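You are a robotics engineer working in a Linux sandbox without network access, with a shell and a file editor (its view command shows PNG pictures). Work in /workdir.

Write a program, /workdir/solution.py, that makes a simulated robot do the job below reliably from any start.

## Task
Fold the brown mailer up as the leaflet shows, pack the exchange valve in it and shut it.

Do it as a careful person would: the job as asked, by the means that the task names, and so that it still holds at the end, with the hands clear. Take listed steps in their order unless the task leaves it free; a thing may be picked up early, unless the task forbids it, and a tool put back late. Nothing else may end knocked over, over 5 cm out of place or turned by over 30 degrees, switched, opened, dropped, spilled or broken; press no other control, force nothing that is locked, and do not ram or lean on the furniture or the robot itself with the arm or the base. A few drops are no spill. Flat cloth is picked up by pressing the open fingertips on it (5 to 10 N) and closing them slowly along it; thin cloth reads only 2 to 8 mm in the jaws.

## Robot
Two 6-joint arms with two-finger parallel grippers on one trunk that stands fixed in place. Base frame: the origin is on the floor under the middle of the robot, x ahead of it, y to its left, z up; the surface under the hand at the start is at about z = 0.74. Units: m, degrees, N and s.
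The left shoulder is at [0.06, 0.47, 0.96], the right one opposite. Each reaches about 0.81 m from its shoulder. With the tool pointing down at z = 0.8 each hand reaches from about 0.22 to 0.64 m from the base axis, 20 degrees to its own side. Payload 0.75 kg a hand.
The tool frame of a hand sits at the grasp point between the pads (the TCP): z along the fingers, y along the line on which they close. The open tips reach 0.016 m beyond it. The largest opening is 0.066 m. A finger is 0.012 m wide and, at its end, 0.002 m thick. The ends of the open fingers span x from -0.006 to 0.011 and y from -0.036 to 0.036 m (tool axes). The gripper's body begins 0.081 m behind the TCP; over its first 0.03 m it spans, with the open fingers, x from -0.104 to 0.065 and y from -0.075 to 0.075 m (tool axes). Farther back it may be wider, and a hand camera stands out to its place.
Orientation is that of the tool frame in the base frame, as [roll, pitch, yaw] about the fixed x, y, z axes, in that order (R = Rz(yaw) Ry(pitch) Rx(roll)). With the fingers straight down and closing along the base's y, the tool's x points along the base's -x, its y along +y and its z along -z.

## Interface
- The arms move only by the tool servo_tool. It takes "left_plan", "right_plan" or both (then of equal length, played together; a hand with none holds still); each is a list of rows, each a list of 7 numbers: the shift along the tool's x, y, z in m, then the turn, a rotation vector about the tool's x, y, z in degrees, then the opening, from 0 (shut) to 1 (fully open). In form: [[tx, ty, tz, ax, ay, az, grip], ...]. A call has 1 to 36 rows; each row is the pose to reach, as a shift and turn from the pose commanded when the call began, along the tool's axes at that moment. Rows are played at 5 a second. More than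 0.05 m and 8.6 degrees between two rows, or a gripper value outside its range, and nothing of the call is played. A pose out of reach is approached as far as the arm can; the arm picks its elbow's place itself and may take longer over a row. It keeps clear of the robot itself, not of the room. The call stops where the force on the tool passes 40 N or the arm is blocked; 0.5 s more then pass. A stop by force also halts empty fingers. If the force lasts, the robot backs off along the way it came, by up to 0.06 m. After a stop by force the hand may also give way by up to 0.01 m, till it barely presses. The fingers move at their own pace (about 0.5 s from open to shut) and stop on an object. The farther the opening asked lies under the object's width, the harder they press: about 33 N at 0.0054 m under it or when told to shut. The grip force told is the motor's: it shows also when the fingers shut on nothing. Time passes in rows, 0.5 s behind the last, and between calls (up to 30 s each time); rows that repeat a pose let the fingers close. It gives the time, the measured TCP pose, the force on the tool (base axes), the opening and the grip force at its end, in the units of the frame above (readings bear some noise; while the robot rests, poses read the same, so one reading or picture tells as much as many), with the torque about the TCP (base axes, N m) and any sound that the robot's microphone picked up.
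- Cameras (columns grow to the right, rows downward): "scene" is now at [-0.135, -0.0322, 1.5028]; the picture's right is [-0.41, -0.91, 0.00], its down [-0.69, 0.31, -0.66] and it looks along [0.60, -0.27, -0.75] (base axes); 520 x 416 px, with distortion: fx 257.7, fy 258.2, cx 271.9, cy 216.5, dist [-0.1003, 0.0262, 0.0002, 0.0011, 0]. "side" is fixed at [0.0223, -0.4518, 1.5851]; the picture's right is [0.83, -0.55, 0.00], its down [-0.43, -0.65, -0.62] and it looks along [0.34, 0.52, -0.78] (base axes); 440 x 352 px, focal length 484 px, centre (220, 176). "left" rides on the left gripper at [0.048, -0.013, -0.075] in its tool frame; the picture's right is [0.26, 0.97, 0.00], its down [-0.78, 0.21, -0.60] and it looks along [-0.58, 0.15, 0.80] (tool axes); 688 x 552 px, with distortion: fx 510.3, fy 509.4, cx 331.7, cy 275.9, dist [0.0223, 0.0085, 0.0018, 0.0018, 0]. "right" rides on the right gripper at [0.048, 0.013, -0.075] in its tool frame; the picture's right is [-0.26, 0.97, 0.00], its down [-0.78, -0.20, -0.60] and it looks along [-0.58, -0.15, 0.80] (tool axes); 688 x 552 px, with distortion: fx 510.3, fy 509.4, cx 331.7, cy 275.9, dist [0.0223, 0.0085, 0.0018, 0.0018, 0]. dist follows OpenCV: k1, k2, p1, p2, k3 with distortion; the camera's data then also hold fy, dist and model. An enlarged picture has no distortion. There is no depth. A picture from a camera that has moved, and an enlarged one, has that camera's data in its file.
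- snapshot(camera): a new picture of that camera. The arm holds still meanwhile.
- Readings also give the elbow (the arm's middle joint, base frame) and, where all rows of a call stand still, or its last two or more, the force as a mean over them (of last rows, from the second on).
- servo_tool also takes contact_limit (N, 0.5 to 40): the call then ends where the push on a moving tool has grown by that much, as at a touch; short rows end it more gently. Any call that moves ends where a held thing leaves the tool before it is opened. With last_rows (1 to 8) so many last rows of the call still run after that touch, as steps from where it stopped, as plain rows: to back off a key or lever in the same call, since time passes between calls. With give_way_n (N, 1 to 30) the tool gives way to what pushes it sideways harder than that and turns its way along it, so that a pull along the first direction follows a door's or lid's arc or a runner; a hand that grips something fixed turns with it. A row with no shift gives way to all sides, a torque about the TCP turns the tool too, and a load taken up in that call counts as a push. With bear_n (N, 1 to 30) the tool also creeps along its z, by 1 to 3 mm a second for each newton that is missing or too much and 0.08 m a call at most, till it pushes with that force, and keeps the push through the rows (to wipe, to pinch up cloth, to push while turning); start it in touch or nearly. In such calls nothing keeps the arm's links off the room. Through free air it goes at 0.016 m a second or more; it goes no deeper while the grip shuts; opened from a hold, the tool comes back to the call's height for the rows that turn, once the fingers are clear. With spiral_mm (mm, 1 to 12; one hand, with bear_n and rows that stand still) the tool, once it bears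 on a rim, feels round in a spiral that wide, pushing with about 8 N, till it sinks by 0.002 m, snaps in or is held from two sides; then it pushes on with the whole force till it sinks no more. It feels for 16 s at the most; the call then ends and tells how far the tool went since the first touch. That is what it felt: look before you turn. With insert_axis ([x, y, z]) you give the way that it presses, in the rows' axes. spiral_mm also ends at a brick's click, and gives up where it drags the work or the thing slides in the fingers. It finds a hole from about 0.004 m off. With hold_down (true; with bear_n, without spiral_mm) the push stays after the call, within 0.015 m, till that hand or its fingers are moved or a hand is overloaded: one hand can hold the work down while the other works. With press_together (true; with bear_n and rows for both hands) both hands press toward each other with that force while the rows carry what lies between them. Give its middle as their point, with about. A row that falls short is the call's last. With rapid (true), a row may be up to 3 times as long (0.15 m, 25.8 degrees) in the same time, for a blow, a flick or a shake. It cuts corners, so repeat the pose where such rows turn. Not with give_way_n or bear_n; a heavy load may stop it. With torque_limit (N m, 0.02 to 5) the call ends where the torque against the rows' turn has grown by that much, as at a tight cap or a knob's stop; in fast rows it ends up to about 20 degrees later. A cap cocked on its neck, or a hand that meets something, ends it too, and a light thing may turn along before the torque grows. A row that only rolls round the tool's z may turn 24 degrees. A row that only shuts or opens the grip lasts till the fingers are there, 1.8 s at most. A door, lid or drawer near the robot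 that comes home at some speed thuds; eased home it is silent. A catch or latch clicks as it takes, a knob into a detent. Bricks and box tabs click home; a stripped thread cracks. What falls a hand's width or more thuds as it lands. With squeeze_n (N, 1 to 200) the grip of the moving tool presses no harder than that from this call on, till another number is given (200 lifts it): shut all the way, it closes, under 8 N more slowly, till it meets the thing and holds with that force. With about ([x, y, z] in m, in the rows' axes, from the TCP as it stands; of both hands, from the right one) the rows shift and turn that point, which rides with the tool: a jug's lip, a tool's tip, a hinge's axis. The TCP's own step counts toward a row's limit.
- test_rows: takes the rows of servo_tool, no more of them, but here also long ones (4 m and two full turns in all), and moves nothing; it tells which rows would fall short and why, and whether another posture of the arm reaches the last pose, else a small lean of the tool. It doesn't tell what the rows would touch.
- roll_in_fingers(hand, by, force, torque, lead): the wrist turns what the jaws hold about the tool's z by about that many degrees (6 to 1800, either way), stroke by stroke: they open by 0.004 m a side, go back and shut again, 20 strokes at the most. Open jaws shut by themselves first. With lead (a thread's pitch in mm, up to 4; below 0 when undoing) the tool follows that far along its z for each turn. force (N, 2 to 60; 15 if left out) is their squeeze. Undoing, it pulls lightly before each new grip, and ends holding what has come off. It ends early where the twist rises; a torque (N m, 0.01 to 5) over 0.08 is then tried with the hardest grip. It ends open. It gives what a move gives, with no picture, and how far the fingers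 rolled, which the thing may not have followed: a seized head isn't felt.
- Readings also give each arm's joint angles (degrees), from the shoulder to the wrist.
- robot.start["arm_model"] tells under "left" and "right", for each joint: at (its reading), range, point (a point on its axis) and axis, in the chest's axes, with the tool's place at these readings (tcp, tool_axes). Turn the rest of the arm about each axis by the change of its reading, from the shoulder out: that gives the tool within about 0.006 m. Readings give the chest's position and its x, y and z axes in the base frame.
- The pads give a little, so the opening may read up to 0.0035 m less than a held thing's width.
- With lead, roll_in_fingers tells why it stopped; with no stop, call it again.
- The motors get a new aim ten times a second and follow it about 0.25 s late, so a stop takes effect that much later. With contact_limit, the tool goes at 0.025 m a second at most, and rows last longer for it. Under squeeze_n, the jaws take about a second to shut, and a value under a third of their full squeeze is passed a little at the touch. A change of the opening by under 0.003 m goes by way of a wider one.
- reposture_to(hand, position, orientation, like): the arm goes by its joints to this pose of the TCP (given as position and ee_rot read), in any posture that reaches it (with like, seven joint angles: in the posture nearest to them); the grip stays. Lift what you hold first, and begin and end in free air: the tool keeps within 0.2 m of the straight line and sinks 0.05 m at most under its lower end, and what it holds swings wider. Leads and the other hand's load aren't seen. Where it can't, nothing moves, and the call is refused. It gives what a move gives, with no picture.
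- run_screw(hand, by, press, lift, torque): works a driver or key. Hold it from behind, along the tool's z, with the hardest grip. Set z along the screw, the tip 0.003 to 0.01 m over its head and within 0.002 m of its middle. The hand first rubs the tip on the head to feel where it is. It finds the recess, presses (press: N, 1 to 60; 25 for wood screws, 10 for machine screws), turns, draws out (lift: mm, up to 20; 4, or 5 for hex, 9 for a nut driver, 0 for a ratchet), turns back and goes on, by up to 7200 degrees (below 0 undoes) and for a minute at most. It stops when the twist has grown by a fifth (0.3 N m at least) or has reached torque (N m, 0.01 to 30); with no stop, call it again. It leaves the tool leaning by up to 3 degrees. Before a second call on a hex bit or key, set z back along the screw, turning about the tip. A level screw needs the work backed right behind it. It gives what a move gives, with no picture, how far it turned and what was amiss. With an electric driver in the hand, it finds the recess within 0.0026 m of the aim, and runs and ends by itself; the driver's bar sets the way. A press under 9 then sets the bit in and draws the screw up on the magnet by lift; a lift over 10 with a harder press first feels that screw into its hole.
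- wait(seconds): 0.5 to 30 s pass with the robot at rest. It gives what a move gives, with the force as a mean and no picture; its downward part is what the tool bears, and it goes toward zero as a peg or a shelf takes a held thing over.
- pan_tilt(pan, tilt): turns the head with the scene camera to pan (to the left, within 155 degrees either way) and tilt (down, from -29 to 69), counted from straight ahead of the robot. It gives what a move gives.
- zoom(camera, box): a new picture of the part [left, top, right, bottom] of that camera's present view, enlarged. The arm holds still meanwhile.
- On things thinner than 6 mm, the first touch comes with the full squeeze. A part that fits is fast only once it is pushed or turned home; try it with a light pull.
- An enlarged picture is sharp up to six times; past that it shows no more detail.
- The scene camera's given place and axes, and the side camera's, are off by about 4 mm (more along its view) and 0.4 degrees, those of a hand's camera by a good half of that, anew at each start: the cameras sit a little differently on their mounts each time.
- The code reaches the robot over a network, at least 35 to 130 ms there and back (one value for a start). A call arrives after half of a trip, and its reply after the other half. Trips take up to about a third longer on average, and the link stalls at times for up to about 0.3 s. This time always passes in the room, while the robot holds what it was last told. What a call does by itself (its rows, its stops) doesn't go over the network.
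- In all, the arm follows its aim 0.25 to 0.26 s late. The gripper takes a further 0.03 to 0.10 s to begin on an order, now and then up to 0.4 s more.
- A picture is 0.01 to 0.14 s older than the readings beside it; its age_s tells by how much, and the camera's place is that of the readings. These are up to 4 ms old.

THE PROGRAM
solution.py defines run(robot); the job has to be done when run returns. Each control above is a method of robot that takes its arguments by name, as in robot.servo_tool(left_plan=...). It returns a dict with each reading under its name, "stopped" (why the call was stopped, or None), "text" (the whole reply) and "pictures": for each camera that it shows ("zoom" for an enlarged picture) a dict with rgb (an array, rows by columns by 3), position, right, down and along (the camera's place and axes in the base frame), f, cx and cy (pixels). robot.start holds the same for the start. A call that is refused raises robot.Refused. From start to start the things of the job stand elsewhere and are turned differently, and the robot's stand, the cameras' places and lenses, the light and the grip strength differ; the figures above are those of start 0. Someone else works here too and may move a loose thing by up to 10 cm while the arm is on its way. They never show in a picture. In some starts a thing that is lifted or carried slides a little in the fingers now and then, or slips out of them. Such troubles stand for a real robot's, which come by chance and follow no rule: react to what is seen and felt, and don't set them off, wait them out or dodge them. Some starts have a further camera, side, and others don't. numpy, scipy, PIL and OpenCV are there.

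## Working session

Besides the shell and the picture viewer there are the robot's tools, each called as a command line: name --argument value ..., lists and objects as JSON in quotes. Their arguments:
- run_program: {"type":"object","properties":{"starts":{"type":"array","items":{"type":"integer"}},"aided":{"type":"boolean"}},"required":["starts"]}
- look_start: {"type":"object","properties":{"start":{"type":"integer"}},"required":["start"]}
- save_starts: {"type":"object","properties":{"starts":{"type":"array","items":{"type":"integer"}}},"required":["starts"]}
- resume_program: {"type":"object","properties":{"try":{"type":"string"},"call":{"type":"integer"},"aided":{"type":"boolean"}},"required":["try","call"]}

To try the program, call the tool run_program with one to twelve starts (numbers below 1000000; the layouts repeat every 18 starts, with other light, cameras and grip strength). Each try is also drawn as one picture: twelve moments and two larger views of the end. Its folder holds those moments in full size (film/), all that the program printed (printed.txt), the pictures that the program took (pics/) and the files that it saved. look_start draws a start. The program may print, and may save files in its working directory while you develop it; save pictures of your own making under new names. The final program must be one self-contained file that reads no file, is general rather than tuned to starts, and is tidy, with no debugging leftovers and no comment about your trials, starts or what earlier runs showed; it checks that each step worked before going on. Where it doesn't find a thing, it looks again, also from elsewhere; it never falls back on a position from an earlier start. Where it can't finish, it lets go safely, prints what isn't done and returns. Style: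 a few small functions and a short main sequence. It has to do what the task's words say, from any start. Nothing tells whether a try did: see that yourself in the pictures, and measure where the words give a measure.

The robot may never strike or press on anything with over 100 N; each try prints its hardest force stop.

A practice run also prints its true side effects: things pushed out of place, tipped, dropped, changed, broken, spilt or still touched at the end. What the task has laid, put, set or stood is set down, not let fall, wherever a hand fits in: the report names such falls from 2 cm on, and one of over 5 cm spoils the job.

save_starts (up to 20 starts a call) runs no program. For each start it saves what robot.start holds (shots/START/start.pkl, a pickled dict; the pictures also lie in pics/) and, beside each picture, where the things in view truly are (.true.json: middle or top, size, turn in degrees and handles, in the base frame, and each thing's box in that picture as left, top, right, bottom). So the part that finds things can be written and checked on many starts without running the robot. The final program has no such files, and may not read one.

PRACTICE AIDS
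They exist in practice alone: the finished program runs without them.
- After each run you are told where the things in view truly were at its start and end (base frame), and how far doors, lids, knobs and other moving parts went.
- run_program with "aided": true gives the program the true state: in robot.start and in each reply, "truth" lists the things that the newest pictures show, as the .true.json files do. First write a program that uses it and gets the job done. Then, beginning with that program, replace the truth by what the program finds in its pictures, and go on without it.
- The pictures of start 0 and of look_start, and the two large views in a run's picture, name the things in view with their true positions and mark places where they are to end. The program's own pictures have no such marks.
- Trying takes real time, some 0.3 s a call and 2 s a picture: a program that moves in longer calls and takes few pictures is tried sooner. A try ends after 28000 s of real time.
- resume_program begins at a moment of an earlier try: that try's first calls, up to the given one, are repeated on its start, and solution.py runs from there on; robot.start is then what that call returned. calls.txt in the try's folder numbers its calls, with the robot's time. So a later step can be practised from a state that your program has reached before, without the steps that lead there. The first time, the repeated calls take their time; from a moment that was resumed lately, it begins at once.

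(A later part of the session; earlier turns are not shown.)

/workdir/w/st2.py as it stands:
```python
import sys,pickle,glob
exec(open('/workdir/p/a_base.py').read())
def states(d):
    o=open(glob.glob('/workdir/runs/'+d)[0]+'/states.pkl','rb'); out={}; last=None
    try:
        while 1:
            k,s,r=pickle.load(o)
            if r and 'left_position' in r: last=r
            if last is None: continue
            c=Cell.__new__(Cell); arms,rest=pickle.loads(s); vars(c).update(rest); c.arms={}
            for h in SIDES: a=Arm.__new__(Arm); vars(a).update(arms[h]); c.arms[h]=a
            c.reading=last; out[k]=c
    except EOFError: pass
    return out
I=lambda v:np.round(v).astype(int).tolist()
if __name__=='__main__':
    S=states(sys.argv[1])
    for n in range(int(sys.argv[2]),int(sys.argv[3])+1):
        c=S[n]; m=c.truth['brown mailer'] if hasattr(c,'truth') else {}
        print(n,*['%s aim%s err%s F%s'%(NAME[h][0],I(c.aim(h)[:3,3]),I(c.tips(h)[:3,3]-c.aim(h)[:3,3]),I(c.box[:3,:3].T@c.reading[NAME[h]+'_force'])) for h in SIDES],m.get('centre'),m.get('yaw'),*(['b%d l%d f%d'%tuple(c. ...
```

```bash
cd /workdir; sed -n '/done: fold the front wall up/,$p' runs/069_start17/log.txt | cut -c1-160 | head -70
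```

```text
done: fold the front wall up
119 back off[-1.1,-0.5,-0.0] Lbe=135 |l err[0,2,2] F[-3,-2,2] w0.0
   [123 servo_tool brown mailer moved [0.423, 0.003, 0.741]>[0.44, -0.012, 0.743] yaw -108.0 tilt 1]
123 front off[11.9,18.1,-11.1] tilt1 front=102 back=88 Lfe=22 Lbe=80 Lo=-3 Lt=3 |l err[-49,29,-1] F[-19,2,6] w0.0
127 LOOK [440,-11,-108] q0.97 {} off[-0.0,-0.6,0.1] front~89 Lfe=5 Lo=0 Lt=1
   [131 servo_tool brown mailer moved [0.441, -0.01, 0.741]>[0.426, 0.0, 0.741] yaw -93.0 tilt 0]
133 LOOK [426,0,-93] q0.97 {} off[-0.5,-0.2,0.0] 
   [137 servo_tool brown mailer moved [0.426, 0.001, 0.741]>[0.444, -0.015, 0.742] yaw -109.0 tilt 0]
   [137 stop: stopped in row 33 (right hand): the force on the tool passed its limit at 40 N (the readings are from after th]
!! fold the left ears in: a move was stopped (stopped in row 33 (right hand): the force on the tool passed its limit at 40 N (the readings are from after the st
142 LOOK [445,-16,-111] q0.76 {Lfe+95} off[1.3,1.2,-1.0] back~84 Lfe=7
VISION FAIL, truth used
   [146 servo_tool brown mailer moved [0.446, -0.016, 0.741]>[0.427, -0.001, 0.741] yaw -93.0 tilt 0]
148 LOOK [427,-1,-93] q0.97 {} off[-0.7,-0.8,-0.0] 
   [152 servo_tool brown mailer moved [0.428, -0.001, 0.741]>[0.445, -0.015, 0.742] yaw -104.0 tilt 0]
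152 front off[12.3,18.0,-11.2] front=94 Lfe=36 |l err[-53,36,1] F[-26,-3,14] w0.0
156 LOOK [442,-11,-104] q0.96 {} off[-0.2,-0.8,0.1] front~78 Lfe=74
done: fold the left ears in
   [160 servo_tool brown mailer moved [0.444, -0.01, 0.741]>[0.427, -0.002, 0.741] yaw -93.0 tilt 0]
162 LOOK [427,-2,-93] q0.95 {} off[-0.5,-0.7,-0.1] 
166 back off[-0.6,0.3,0.1] back=90 Rbe=138 |r err[2,1,0] F[3,-2,2] w0.0
170 front off[0.4,0.4,0.1] front=77 back=85 Rfe=144 Rbe=81 |r err[1,0,0] F[4,-1,1] w0.0
174 LOOK [428,-3,-92] q0.94 {Rfe-5} off[-0.9,-0.6,0.1] Rfe=85
done: fold the right ears in
179 squared off[-1.9,-0.6,0.1] front=89 back=92 lid=2 |r err[1,1,-1] F[5,-2,26] w0.0
182 push off[-2.0,0.4,0.1]  |l err[-1,-1,1] F[-14,-5,7] w40.4 |r err[0,1,-1] F[11,-2,25] w0.0
   [183 stop: stopped in row 3 (right hand): the force on the tool passed its limit at 40 N (the readings are from after the]
!! roll the left side into its slots: a move was stopped (stopped in row 3 (right hand): the force on the tool passed its limit at 40 N (the readings are from a
188 LOOK [430,-5,-93] q0.95 {} off[-0.6,0.1,-0.0] back~88
193 squared off[-0.6,0.1,-0.0] back=92 |r err[0,0,-1] F[4,-2,24] w0.0
196 push off[-0.6,0.1,-0.0]  |l err[0,-1,1] F[-13,-4,8] w40.5 |r err[0,0,-1] F[15,-5,26] w0.0
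197 lifted o0 t-0 i19 tab x218.9 z21.7 f89 b91 ears 74 79 w40.0 tips[-112,-7,112] F[-1,-3,0] off[0.3,2.1,-1.4] 
200 LOOK [432,-5,-95] q0.95 {Lt+7 Li-9} off[-0.7,-0.7,-0.1] Lt=0 Li=19
205 squared off[-0.8,0.3,-0.1]  |r err[0,1,-1] F[6,-3,24] w0.0
208 push off[-1.8,0.2,-0.1]  |l err[20,-11,2] F[0,-3,1] w39.8 |r err[-1,1,-1] F[8,0,21] w0.0
209 lifted o58 t9 i35 tab x119.6 z114.8 f80 b85 ears 81 84 w40.1 tips[-113,-6,111] F[-3,-4,0] off[-2.8,0.1,-0.2] 
212 LOOK [433,-3,-95] q0.92 {Lt+10 Li-12} off[-0.9,-0.1,0.1] front~80 back~85 Lo=27 Lt=2 Li=21
216 outer up o88 t7 i31 tab x64.7 z114.1 f78 b84 ears 89 89 w0.0 tips[-78,-28,101] F[-1,-3,2] off[-0.9,-0.1,0.1] 
217 arc o84 t13 i101 tab x47.2 z47.9 f79 b84 ears 88 88 w0.0 tips[-75,-32,60] F[-2,-6,16] off[-0.9,-0.1,0.1] 
219 bar o86 t14 i99 tab x45.4 z47.7 f79 b84 ears 88 89 w0.0 tips[-73,-32,60] F[-2,-3,22] off[-0.9,-0.1,0.1] 
222 LOOK [434,-1,-95] q0.90 {Lfe-5 Lt+22 Li-24} off[-0.9,-0.7,0.0] back~84 Lo=45 Li=57
226 up o90 t6 i74 tab x39.0 z76.4 f78 b83 ears 90 90 w65.6 tips[-94,-32,67] F[-3,-3,1] off[-0.9,-0.7,-0.1] 
227 pinch o90 t54 i123 tab x89.7 z4.2 f81 b83 ears 90 90 w9.7 tips[-95,-30,25] F[3,1,2] off[-1.0,0.3,-0.1] 
228 slid o90 t60 i120 tab x92.2 z3.5 f82 b83 ears 90 90 w8.8 tips[-96,-31,10] F[3,3,18] off[-1.0,0.3,-0.1] 
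229 rocked o90 t62 i118 tab x92.1 z3.3 f82 b83 ears 90 90 w9.2 tips[-97,-31,9] F[-4,-3,10] off[-1.0,0.3,-0.1] 
230 open o90 t53 i118 tab x84.4 z4.9 f82 b83 ears 90 90 w20.3 tips[-94,-35,7] F[5,6,-6] off[-1.0,0.3,-0.1] 
231 pressed o53 t30 i89 tab x75.6 z63.5 f83 b83 ears 87 85 w0.0 tips[-85,-25,64] F[3,1,24] off[-2.9,-0.8,0.7] 
234 LOOK [434,2,-94] q0.92 {Lbe+19 Lt+7 Li-6} off[-1.0,-1.3,0.0] front~83 Lfe=81 Lbe=82 Lo=51 Lt=31 Li=71
VISION FAIL, truth used
238 up o89 t36 i78 tab x41.1 z42.2 f90 b83 ears 127 89 w66.0 tips[-90,-31,44] F[-3,-2,5] off[-0.1,1.0,-0.1] 
239 pinch o90 t60 i120 tab x92.1 z3.6 f89 b85 ears 90 90 w9.0 tips[-95,-33,16] F[7,3,-3] off[-1.0,-0.1,0.2] 
240 slid o90 t61 i118 tab x92.1 z3.4 f89 b85 ears 90 90 w9.0 tips[-95,-33,10] F[1,-1,21] off[-1.0,-0.1,0.2] 
241 rocked o90 t63 i117 tab x92.2 z3.2 f89 b85 ears 90 90 w8.9 tips[-96,-33,10] F[-4,-3,11] off[-1.0,-0.1,0.2] 
242 open o90 t53 i117 tab x82.9 z5.2 f89 b85 ears 90 90 w20.0 tips[-93,-35,9] F[4,5,-4] off[-1.0,-0.1,0.2] 
243 pressed o51 t32 i89 tab x77.2 z61.6 f88 b86 ears 85 86 w0.1 tips[-87,-25,62] F[1,0,23] off[-2.0,-0.1,0.5] 
246 LOOK [435,4,-94] q0.95 {Lfe-10 Lbe+14 Lt+4} off[-0.1,0.2,0.1] front~88 back~87 Lfe=85 Lbe=84 Lt=33
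250 up o80 t40 i85 tab x51.7 z39.5 f87 b91 ears 88 92 w65.7 tips[-94,-30,39] F[-2,-2,2] off[-1.1,0.1,-0.1] 
251 pinch o90 t58 i121 tab x92.1 z3.7 f87 b89 ears 90 90 w8.4 tips[-96,-30,24] F[4,0,1] off[-1.1,0.1,0.0] 
252 slid o90 t61 i119 tab x92.1 z3.5 f88 b89 ears 90 90 w9.0 tips[-96,-29,11] F[3,2,19] off[-1.1,0.1,0.0] 
253 rocked o90 t63 i117 tab x92.2 z3.2 f88 b89 ears 90 90 w9.5 tips[-97,-30,10] F[-5,-4,11] off[-1.1,0.1,0.0] 
254 open o90 t52 i120 tab x84.5 z5.0 f88 b89 ears 90 90 w20.1 tips[-94,-35,6] F[5,4,-6] off[-2.1,0.0,0.1] 
255 pressed o50 t33 i88 tab x77.6 z61.4 f87 b89 ears 86 86 w0.0 tips[-88,-26,62] F[0,0,25] off[-3.0,-1.0,0.6] 
258 LOOK [434,7,-93] q0.96 {Lbe+12 Lt+4} off[-0.4,-0.4,0.1] back~89 Lbe=86 Li=75 Lw=4
262 up o76 t37 i82 tab x52.4 z49.1 f92 b88 ears 121 88 w66.1 tips[-95,-26,46] F[-4,-4,11] off[-0.4,-0.4,0.1] 
263 pinch o91 t36 i131 tab x80.6 z7.1 f91 b88 ears 90 90 w10.9 tips[-93,-23,42] F[-1,-1,13] off[-0.5,0.6,-0.5] 
264 slid o90 t60 i119 tab x92.0 z3.5 f91 b88 ears 90 90 w8.7 tips[-95,-30,10] F[4,3,18] off[-0.5,0.6,-0.5] 
265 rocked o90 t62 i118 tab x92.2 z3.4 f91 b88 ears 90 90 w9.5 tips[-97,-30,9] F[-3,-3,8] off[-1.5,0.6,-0.5] 
266 open o90 t48 i121 tab x81.9 z5.8 f91 b88 ears 90 90 w19.8 tips[-92,-34,12] F[4,4,-3] off[-1.5,0.6,-0.5] 
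267 pressed o50 t31 i91 tab x78.0 z61.4 f89 b88 ears 87 87 w0.1 tips[-89,-26,62] F[-2,-3,26] off[-1.5,0.6,-0.4] 
270 LOOK [436,9,-94] q0.97 {Lbe+11 Lt+7 Li-6} off[-0.8,-0.3,-0.0] Lt=31 Li=80
```

```bash
cd /workdir; sed -n '/done: fold the front wall up/,$p' runs/069_start3/log.txt | cut -c1-160 | head -20; python w/st2.py 069_start17 134 146 | cut -c1-175
```

```text
done: fold the front wall up
140 back off[-0.6,0.3,0.1] back=90 Lbe=136 |l err[-3,1,0] F[-3,-5,3] w0.1
   [144 servo_tool brown mailer moved [0.418, 0.004, 0.741]>[0.444, -0.013, 0.742] yaw -111.0 tilt 0]
   [144 stop: stopped in row 33 (right hand): the force on the tool passed its limit at 40 N (the readings are from after th]
!! fold the left ears in: a move was stopped (stopped in row 33 (right hand): the force on the tool passed its limit at 40 N (the readings are from after the st
149 LOOK [446,-14,-113] q0.76 {front~+4 Lfe-33} off[-1.1,3.7,-1.9] back~84 Lfe=5 Lbe~79
VISION FAIL, truth used
   [153 servo_tool brown mailer moved [0.447, -0.014, 0.741]>[0.425, 0.0, 0.741] yaw -94.0 tilt 0]
155 LOOK [425,0,-95] q0.97 {} off[-0.1,0.3,-0.1] 
   [159 servo_tool brown mailer moved [0.425, 0.001, 0.741]>[0.442, -0.014, 0.742] yaw -106.0 tilt 0]
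159 front off[12.5,18.3,-11.2] front=96 Lfe=34 Lo=-2 Lt=2 |l err[-53,36,0] F[-25,-3,9] w0.1
   [160 stop: stopped (right hand): the force on the tool passed its limit at 40 N (the readings are from after the stop); t]
163 LOOK [442,-15,-105] q0.97 {} off[-0.6,0.0,-0.0] front~86 Lfe=67 Lo=0
done: fold the left ears in
   [167 servo_tool brown mailer moved [0.442, -0.015, 0.741]>[0.427, -0.001, 0.741] yaw -94.0 tilt 0]
169 LOOK [427,-1,-94] q0.96 {} off[-0.4,0.2,-0.1] Lt=0
173 back off[0.6,0.3,-0.1] back=88 Rbe=136 |r err[2,1,1] F[2,-3,2] w0.0
   [177 stop: stopped in row 17 (right hand): the force on the tool passed its limit at 40 N (the readings are from after th]
!! fold the right ears in: a move was stopped (stopped in row 17 (right hand): the force on the tool passed its limit at 40 N (the readings are from after the s
182 LOOK [430,1,-93] q0.94 {front~+6} off[-0.8,0.5,0.1] front~68 back~85 Rfe=-14 Rbe=80
134 l aim[-284, -32, 200] err[0, 1, 3] F[0, 0, -2] r aim[290, -15, 200] err[0, 1, 1] F[0, 4, -1] [0.426, 0.0, 0.741] -93.0 b87 l0 f88
135 l aim[-284, -32, 200] err[0, 1, 4] F[1, 0, -1] r aim[19, -15, 5] err[2, 0, -1] F[6, -4, 25] [0.426, 0.001, 0.741] -93.0 b87 l0 f88
136 l aim[-290, -15, 200] err[0, 0, 0] F[0, -3, 0] r aim[19, -15, 5] err[2, 0, -1] F[7, -4, 25] [0.426, 0.001, 0.741] -93.0 b87 l0 f88
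137 l aim[-65, -32, 32] err[-37, 23, -1] F[-1, -1, 1] r aim[19, -15, 5] err[12, 19, 1] F[2, 1, 4] [0.444, -0.015, 0.742] -109.0 b84 l0 f102
138 l aim[-290, -15, 200] err[-1, 2, 8] F[2, 3, 0] r aim[31, 3, 6] err[0, -2, -1] F[1, 0, 0] [0.451, -0.017, 0.741] -111.0 b83 l0 f88
139 l aim[-290, -15, 200] err[0, 0, 0] F[1, 0, 0] r aim[31, 3, 6] err[0, -2, -1] F[1, 0, 0] [0.451, -0.017, 0.741] -111.0 b83 l0 f88
140 l aim[-290, -15, 200] err[0, -1, -1] F[1, 0, 1] r aim[290, -15, 200] err[-3, 0, 7] F[-1, 3, 1] [0.445, -0.016, 0.741] -111.0 b83 l0 f88
141 l aim[-290, -15, 200] err[0, -1, -1] F[0, 0, 1] r aim[290, -15, 200] err[1, 0, -1] F[1, -3, 0] [0.445, -0.016, 0.741] -111.0 b83 l0 f88
142 l aim[-279, -127, 200] err[0, -1, -1] F[0, 0, 1] r aim[273, 52, 200] err[1, 0, -1] F[2, -2, 0] [0.445, -0.016, 0.741] -111.0 b83 l0 f88
143 l aim[-290, -15, 200] err[0, -1, 0] F[2, -5, 0] r aim[273, 52, 200] err[1, 0, -1] F[1, -1, 0] [0.445, -0.016, 0.741] -111.0 b83 l0 f88
144 l aim[-290, -15, 200] err[0, 0, -1] F[0, -3, 0] r aim[290, -15, 200] err[0, 1, 1] F[-1, 2, 0] [0.445, -0.016, 0.741] -111.0 b83 l0 f88
145 l aim[-121, 1, 7] err[1, 1, 1] F[-1, -3, 8] r aim[188, -2, 7] err[-1, 1, 0] F[6, -3, 12] [0.446, -0.016, 0.741] -111.0 b83 l0 f88
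146 l aim[-116, -65, 7] err[-3, 1, 1] F[-1, 3, 4] r aim[172, 44, 7] err[-1, -4, 1] F[2, -3, 9] [0.427, -0.001, 0.741] -93.0 b82 l0 f88
```

```bash
cd /workdir; sed -n '/done: fold the right ears/,$p' runs/069_start10/log.txt | cut -c1-150 | head -34; echo; for s in 7 8; do sed -n '/done: fold the right ears/,$p' runs/069_start$s/log.txt | grep -E " (lifted|outer up|arc|pinch|rocked|pressed) o|heard" | cut -c1-88; echo; done; for s in 7 8 10 15; do grep -E " front off" runs/069_start$s/log.txt | cut -c1-120; done
```

```text
done: fold the right ears in
179 squared off[-0.0,-0.0,-0.2] front=89 back=92 lid=2 |r err[0,0,-1] F[6,-4,26] w0.0
182 push off[-0.0,-0.0,-0.2]  |l err[1,-1,1] F[-12,-3,5] w41.4 |r err[0,0,-1] F[11,-1,24] w0.0
183 lifted o0 t4 i9 tab x220.9 z14.9 f89 b92 ears 74 78 w40.5 tips[-112,-6,112] F[-2,-4,1] off[0.9,1.0,-1.3] 
186 LOOK [429,-6,-95] q0.98 {Rfe-4} off[0.7,0.3,-0.2] Lt=4 Li=9
191 squared off[-0.3,0.2,-0.2]  |r err[1,0,-2] F[7,-3,26] w0.0
194 push off[-0.3,0.2,-0.2] Lt=6 Li=11 |l err[20,-10,2] F[-1,-3,1] w40.3 |r err[-1,0,-1] F[9,-1,22] w0.0
195 lifted o60 t14 i20 tab x124.8 z117.4 f80 b84 ears 82 84 w40.3 tips[-114,-4,112] F[-3,-3,2] off[-1.3,0.1,-0.0] 
198 LOOK [430,-4,-95] q0.93 {Lfe-5 Li-4} off[1.0,-0.2,-0.2] front~80 back~84 Lo=28
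202 outer up o89 t13 i18 tab x69.0 z117.7 f78 b83 ears 89 89 w0.0 tips[-80,-27,101] F[-2,-3,2] off[1.0,-0.2,-0.2] 
203 arc o90 t69 i40 tab x35.6 z42.5 f80 b83 ears 97 90 w0.0 tips[-78,-27,61] F[-3,-6,15] off[0.0,-0.3,-0.3] 
205 bar o91 t77 i32 tab x35.5 z40.8 f82 b84 ears 97 91 w0.0 tips[-78,-27,60] F[-4,-2,20] off[0.0,-0.3,-0.3] 
208 LOOK [431,-2,-95] q0.92 {Lt+7 Li-4} off[0.2,-0.8,-0.2] front~82 Lfe=80 Lbe=82 Lo=50 Lt=44 Li=18
212 up o90 t58 i23 tab x34.3 z72.1 f81 b83 ears 91 90 w66.1 tips[-93,-31,62] F[-3,-4,1] off[0.2,-0.8,0.1] 
213 pinch o90 t70 i110 tab x92.2 z2.6 f83 b83 ears 90 90 w8.3 tips[-95,-29,21] F[8,5,0] off[0.2,-0.8,0.1] 
214 slid o90 t75 i106 tab x92.2 z2.1 f83 b83 ears 90 90 w9.1 tips[-95,-32,4] F[6,3,13] off[0.2,-0.8,0.1] 
215 rocked o90 t77 i103 tab x92.3 z1.7 f84 b84 ears 90 90 w9.1 tips[-96,-32,5] F[-5,-3,4] off[0.2,-0.8,0.1] 
216 open o90 t79 i102 tab x92.2 z1.6 f84 b84 ears 90 90 w19.8 tips[-101,-33,4] F[4,5,-7] off[-0.8,-0.9,0.1] 
   [217 stop: stopped in row 5 (left hand): the arm was blocked (hand on something outside); the commanded pose is now the m]
!! roll the left side into its slots: a move was stopped (stopped in row 5 (left hand): the arm was blocked (hand on something outside); the commanded
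   [218 servo_tool brown mailer moved [0.425, 0.009, 0.747]>[0.423, 0.026, 0.767] yaw -95.0 tilt 12]
   [218 stop: stopped in row 10 (left hand): the arm was blocked (hand on something outside); the commanded pose is now the ]
!! Not finished: a move was stopped (stopped in row 10 (left hand): the arm was blocked (hand on something outside); the commanded pose is now the mea
   [219 servo_tool brown mailer moved [0.423, 0.026, 0.767]>[0.434, 0.026, 0.741] yaw -100.0 tilt 0]

214 lifted o0 t4 i12 tab x220.0 z18.2 f89 b91 ears 74 79 w40.0 tips[-112,-7,112] F[-3,-3
226 lifted o60 t15 i24 tab x120.8 z116.8 f80 b85 ears 82 84 w39.7 tips[-114,-5,111] F[-3
233 outer up o90 t13 i21 tab x64.3 z115.3 f78 b83 ears 89 90 w0.1 tips[-78,-27,100] F[-2
234 arc o90 t72 i37 tab x36.1 z43.0 f80 b83 ears 95 90 w0.1 tips[-78,-28,60] F[-2,-5,14]
244 pinch o90 t69 i111 tab x92.1 z2.6 f84 b84 ears 90 90 w8.7 tips[-96,-29,24] F[5,2,0] 
   [245 heard: click, click]
246 rocked o90 t81 i99 tab x92.3 z1.3 f84 b84 ears 90 90 w9.1 tips[-97,-29,17] F[-9,-7,1
248 pressed o90 t85 i95 tab x91.1 z0.9 f84 b84 ears 90 90 w0.0 tips[-88,-24,63] F[-1,-1,
260 lifted o0 t-2 i0 tab x222.3 z0.1 f91 b91 ears 85 79 w40.0 tips[111,-7,110] F[2,-3,0]
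272 lifted o61 t8 i27 tab x122.2 z117.6 f91 b88 ears 88 86 w39.7 tips[113,-6,109] F[3,-3
279 outer up o88 t7 i26 tab x69.2 z116.9 f91 b88 ears 89 89 w0.3 tips[80,-28,102] F[3,-2
280 arc o90 t95 i18 tab x37.1 z36.6 f91 b88 ears 90 90 w0.3 tips[79,-28,57] F[1,-4,11] o
290 pinch o90 t71 i104 tab x86.6 z2.8 f91 b88 ears 90 90 w12.0 tips[93,-31,23] F[-5,3,-1
   [292 heard: click, click]
292 rocked o90 t80 i100 tab x92.2 z1.4 f91 b88 ears 90 90 w9.1 tips[95,-33,6] F[6,-3,6] 
294 pressed o90 t87 i93 tab x91.0 z0.7 f91 b88 ears 90 90 w0.0 tips[88,-25,61] F[-1,1,27
354 pressed off[0.0,0.5,-0.8] front=89 lid=91 flap=89 |l err[-1,-1,-1] F[-4,-3,7] w33.1 

221 lifted o0 t11 i5 tab x219.8 z19.5 f89 b91 ears 86 79 w40.1 tips[-111,-6,114] F[-1,-2
233 lifted o58 t25 i14 tab x123.0 z116.1 f89 b85 ears 87 84 w39.9 tips[-114,-5,113] F[-1
240 outer up o87 t22 i13 tab x67.0 z115.8 f89 b83 ears 89 89 w0.0 tips[-78,-28,103] F[-3
241 arc o90 t85 i24 tab x35.3 z40.7 f89 b84 ears 90 90 w0.0 tips[-78,-31,59] F[-4,-9,14]
251 pinch o89 t87 i77 tab x76.1 z3.2 f88 b86 ears 89 89 w18.4 tips[-91,-30,24] F[6,4,1] 
   [253 heard: click, click]
253 rocked o90 t82 i99 tab x92.3 z1.2 f88 b86 ears 90 90 w9.3 tips[-95,-29,17] F[-6,-6,1
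255 pressed o90 t88 i92 tab x91.0 z0.7 f88 b86 ears 90 90 w0.0 tips[-89,-25,62] F[1,0,25
273 lifted o0 t-0 i0 tab x222.3 z1.6 f91 b91 ears 86 80 w40.0 tips[112,-6,110] F[2,-4,1]
285 lifted o61 t10 i25 tab x122.9 z117.5 f91 b89 ears 88 87 w39.8 tips[113,-6,110] F[3,-
292 outer up o90 t7 i19 tab x70.8 z119.2 f91 b88 ears 90 90 w0.0 tips[82,-27,103] F[4,-2
293 arc o90 t98 i14 tab x36.7 z35.8 f91 b88 ears 90 90 w0.0 tips[80,-28,57] F[5,-3,12] o
303 pinch o90 t72 i108 tab x92.2 z2.3 f91 b87 ears 90 90 w8.5 tips[96,-29,23] F[-4,1,0] 
   [304 heard: click, click]
305 rocked o90 t82 i99 tab x92.3 z1.2 f91 b87 ears 90 90 w9.2 tips[97,-29,17] F[10,-6,21
307 pressed o90 t87 i92 tab x91.0 z0.7 f91 b87 ears 90 90 w0.0 tips[89,-24,62] F[1,1,25]
367 pressed off[0.4,2.2,-0.8] front=89 lid=91 flap=89 |l err[-2,0,-1] F[-6,-5,8] w33.1 |

138 front off[14.4,20.0,-12.1] front=95 back=89 Lfe=14 Lbe=79 |l err[-6,-4,-1] F[-1,-4,0] w0.0
169 front off[12.1,16.9,-10.0] front=93 Lfe=46 |l err[-50,33,-2] F[-26,-3,12] w0.0
187 front off[0.9,0.9,0.1] front=76 back=87 Rfe=145 Rbe=80 |r err[0,-1,-1] F[3,-1,1] w0.0
153 front off[10.0,16.1,-8.4] front=82 Lfe=123 |l err[-19,16,0] F[-8,4,2] w0.0
167 front off[-1.5,0.6,0.2] Lfe=146 |l err[0,0,0] F[-1,1,2] w0.0
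180 front off[-3.0,3.5,-0.0] back=85 Rfe=146 Rbe=81 |r err[0,1,-1] F[3,0,2] w0.0
138 front off[12.1,18.3,-11.2] tilt1 front=103 back=87 Lfe=22 Lbe=79 Lo=-3 Lt=3 |l err[-50,29,-3] F[-10,4,-3] w0.0
152 front off[11.7,16.3,-10.1] front=84 Lfe=120 |l err[-24,17,1] F[-6,1,0] w0.0
170 front off[2.0,0.6,-0.1] front=76 back=86 Rfe=146 Rbe=81 |r err[0,-1,-1] F[3,-1,2] w0.0
153 front off[12.1,18.4,-11.1] tilt1 front=98 Lfe=34 Lo=-3 Lt=3 |l err[-55,36,0] F[-26,-2,14] w0.0
167 front off[12.6,17.0,-10.6] front=94 Lfe=43 |l err[-51,34,-1] F[-25,-1,10] w0.0
194 front off[-3.4,3.1,-0.2] front=74 Rfe=146 |r err[1,0,0] F[4,-2,1] w0.0
```

```bash
cd /workdir; for s in 7 8; do sed -n '/ready off/,$p' runs/069_start$s/log.txt | cut -c1-140; done; for s in 3 7 8 10 15 17; do grep -B1 "VISION" runs/069_start$s/log.txt | grep LOOK | cut -c1-130 | sed "s/^/$s: /" | head -5; done; grep -c pried runs/069_start*/log.txt; grep -h "valve" runs/069_start*/log.txt | grep -E '!!|tilt [1-9][0-9]'
```

```text
347 ready off[-0.0,1.5,0.2]  |l err[1,-1,6] F[6,4,1] w47.7 |r err[-1,-1,-1] F[2,-3,2] w0.1
348 r4 off[-0.0,1.5,0.2] back=90 lid=12 flap=84 |l err[-2,2,1] F[5,4,3] w47.7 |r err[-2,-1,-1] F[2,-3,2] w0.1
349 r8 off[-0.0,1.5,0.2] lid=29 flap=90 |l err[-2,2,1] F[3,2,3] w47.7 |r err[0,0,0] F[-2,6,-2] w0.1
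350 r12 off[-0.0,1.5,0.2] lid=50 flap=96 |l err[-2,1,-2] F[0,-2,3] w47.7 |r err[-1,-1,0] F[-3,5,-2] w0.1
351 r16 off[-0.0,2.5,0.2] lid=59 flap=102 |l err[0,-4,-4] F[0,-3,4] w40.9 |r err[-1,-1,1] F[-2,6,-2] w0.1
352 in off[-0.0,2.5,0.2] lid=69 flap=104 |l err[1,-1,0] F[0,-2,5] w40.9 |r err[-1,-1,0] F[-2,6,-3] w0.1
353 let off[-0.0,2.5,0.2] lid=76 flap=101 |l err[-1,3,0] F[-2,0,3] w49.0 |r err[-1,-1,0] F[-2,4,-3] w0.1
354 pressed off[0.0,0.5,-0.8] front=89 lid=91 flap=89 |l err[-1,-1,-1] F[-4,-3,7] w33.1 |r err[-1,-2,2] F[-1,1,-1] w0.1
355 held off[0.0,0.5,-0.8]  |l err[-1,0,-2] F[-4,-4,7] w32.9 |r err[-1,-1,4] F[-1,1,-1] w0.1
358 LOOK [402,-7,-92] q0.95 {front+5 flap~-6 Lfe+5 Lbe+7 Lt+14 Li-14 Rfe~+5 Rt+13 Ri-4} off[-0.4,2.6,-0.4] Lt=83
done: shut the lid
360 LOOK [402,-7,-92] q0.96 {front+4 flap~-6 Lfe+5 Lbe+7 Lt+14 Li-14 Rfe~+5 Rt+13 Ri-4} off[-0.3,2.3,-0.4] 
!! ALL DONE
360 ready off[0.4,2.2,0.2]  |l err[1,-2,11] F[3,3,1] w48.1 |r err[-2,-3,-1] F[3,-3,1] w0.0
361 r4 off[0.4,2.2,0.2] back=91 lid=12 flap=85 |l err[-1,0,1] F[4,3,3] w48.1 |r err[-2,-3,0] F[3,-3,2] w0.0
362 r8 off[0.4,2.2,0.2] lid=31 flap=87 |l err[-1,0,1] F[3,3,3] w48.3 |r err[-1,-1,1] F[-3,6,-2] w0.0
363 r12 off[0.4,2.2,0.2] lid=50 flap=93 |l err[-1,-1,-1] F[-1,-2,4] w48.3 |r err[0,-1,0] F[-4,6,-2] w0.0
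364 r16 off[0.4,2.2,0.2] lid=60 flap=102 |l err[-1,-5,-5] F[0,-3,3] w40.7 |r err[0,-1,1] F[1,0,-2] w0.0
365 in off[0.4,2.2,-0.8] lid=69 flap=105 |l err[1,-2,0] F[1,-2,4] w40.7 |r err[1,-2,2] F[1,0,-1] w0.0
366 let off[0.4,2.2,-0.8] lid=75 flap=102 |l err[0,3,2] F[-1,0,2] w48.0 |r err[1,-2,2] F[1,-1,0] w0.0
367 pressed off[0.4,2.2,-0.8] front=89 lid=91 flap=89 |l err[-2,0,-1] F[-6,-5,8] w33.1 |r err[0,-2,2] F[0,-1,0] w0.0
368 held off[1.4,2.2,-0.8]  |l err[-1,0,-1] F[-7,-4,8] w32.9 |r err[-1,0,5] F[-1,1,-1] w0.0
371 LOOK [403,1,-91] q0.95 {front~+4 flap~+22 Lfe+5 Lbe+8 Lt+8 Li-9 Rfe-10 Rbe+10 Ro+6 Rt+4} off[0.2,2.3,-0.0] 
done: shut the lid
373 LOOK [403,1,-91] q0.95 {front~+4 flap~+22 Lfe+5 Lbe+8 Lt+8 Li-9 Rfe-10 Rbe+10 Ro+6 Rt+5} off[0.2,2.1,-0.0] 
!! ALL DONE
3: 149 LOOK [446,-14,-113] q0.76 {front~+4 Lfe-33} off[-1.1,3.7,-1.9] back~84 Lfe=5 Lbe~79
7: 142 LOOK [437,-12,-107] q0.94 {Lbe-123} off[0.3,-0.3,-0.1] front~88 Lfe=5
8: 143 LOOK [444,-8,-113] q0.94 {Lfe-28 Lw+4} off[-0.5,1.2,-0.1] back~85 Lfe=4 Lbe~79
15: 143 LOOK [445,-17,-115] q0.94 {Lfe-17} off[-0.5,0.1,0.1] back~86 Lfe=8 Lbe~79
15: 244 LOOK [441,7,-94] q0.91 {Lbe+17 Lt+7 Li-6} off[0.2,-0.9,0.2] front~83 Lfe=81 Li=70
17: 142 LOOK [445,-16,-111] q0.76 {Lfe+95} off[1.3,1.2,-1.0] back~84 Lfe=7
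17: 234 LOOK [434,2,-94] q0.92 {Lbe+19 Lt+7 Li-6} off[-1.0,-1.3,0.0] front~83 Lfe=81 Lbe=82 Lo=51 Lt=31 Li=71
runs/069_start10/log.txt:2
runs/069_start15/log.txt:2
runs/069_start17/log.txt:1
runs/069_start3/log.txt:2
runs/069_start7/log.txt:2
runs/069_start8/log.txt:2
```

```bash
cd /workdir; ls; wc -l p/*.py; cat mk
```

```text
__pycache__
mk
p
p_old1
p_old2
p_old3
p_old4
pics
runs
shots
solution.py
start0
w
  320 p/a_base.py
  269 p/b_sight.py
  100 p/b_survey.py
  464 p/c_steps.py
  120 p/d_main.py
   83 p/dev.py
   30 p/e1.py
   31 p/e2.py
    7 p/e3.py
    7 p/e4.py
    3 p/e5.py
   21 p/e6.py
   22 p/e7.py
   39 p/e8.py
 1516 total
#!/bin/bash
# mk file.py [rundir call]...
cd /workdir; cat p/a_base.py p/b_*.py p/dev.py p/c_steps.py p/d_main.py "$1" > solution.py; shift
if [ -n "$1" ]; then python - "$@" >> solution.py <<'P'
import pickle,base64,glob,sys
out=[]
for d,n in zip(sys.argv[1::2],sys.argv[2::2]):
    o=open(glob.glob('runs/'+d)[0]+'/states.pkl','rb'); S={}; R={}
    try:
        while 1:
            k,s,r=pickle.load(o); S[k]=s
            if r and 'left_position' in r: R[k]=r
    except EOFError: pass
    n=int(n); r=R[max(k for k in R if k<=n)]
    out.append((d+':'+str(n),list(r['left_position'])+list(r['right_position'])+[r['time_s']/1000],base64.b64encode(S[n])))
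print('RESUME=',out)
P
fi
python -m py_compile solution.py
```

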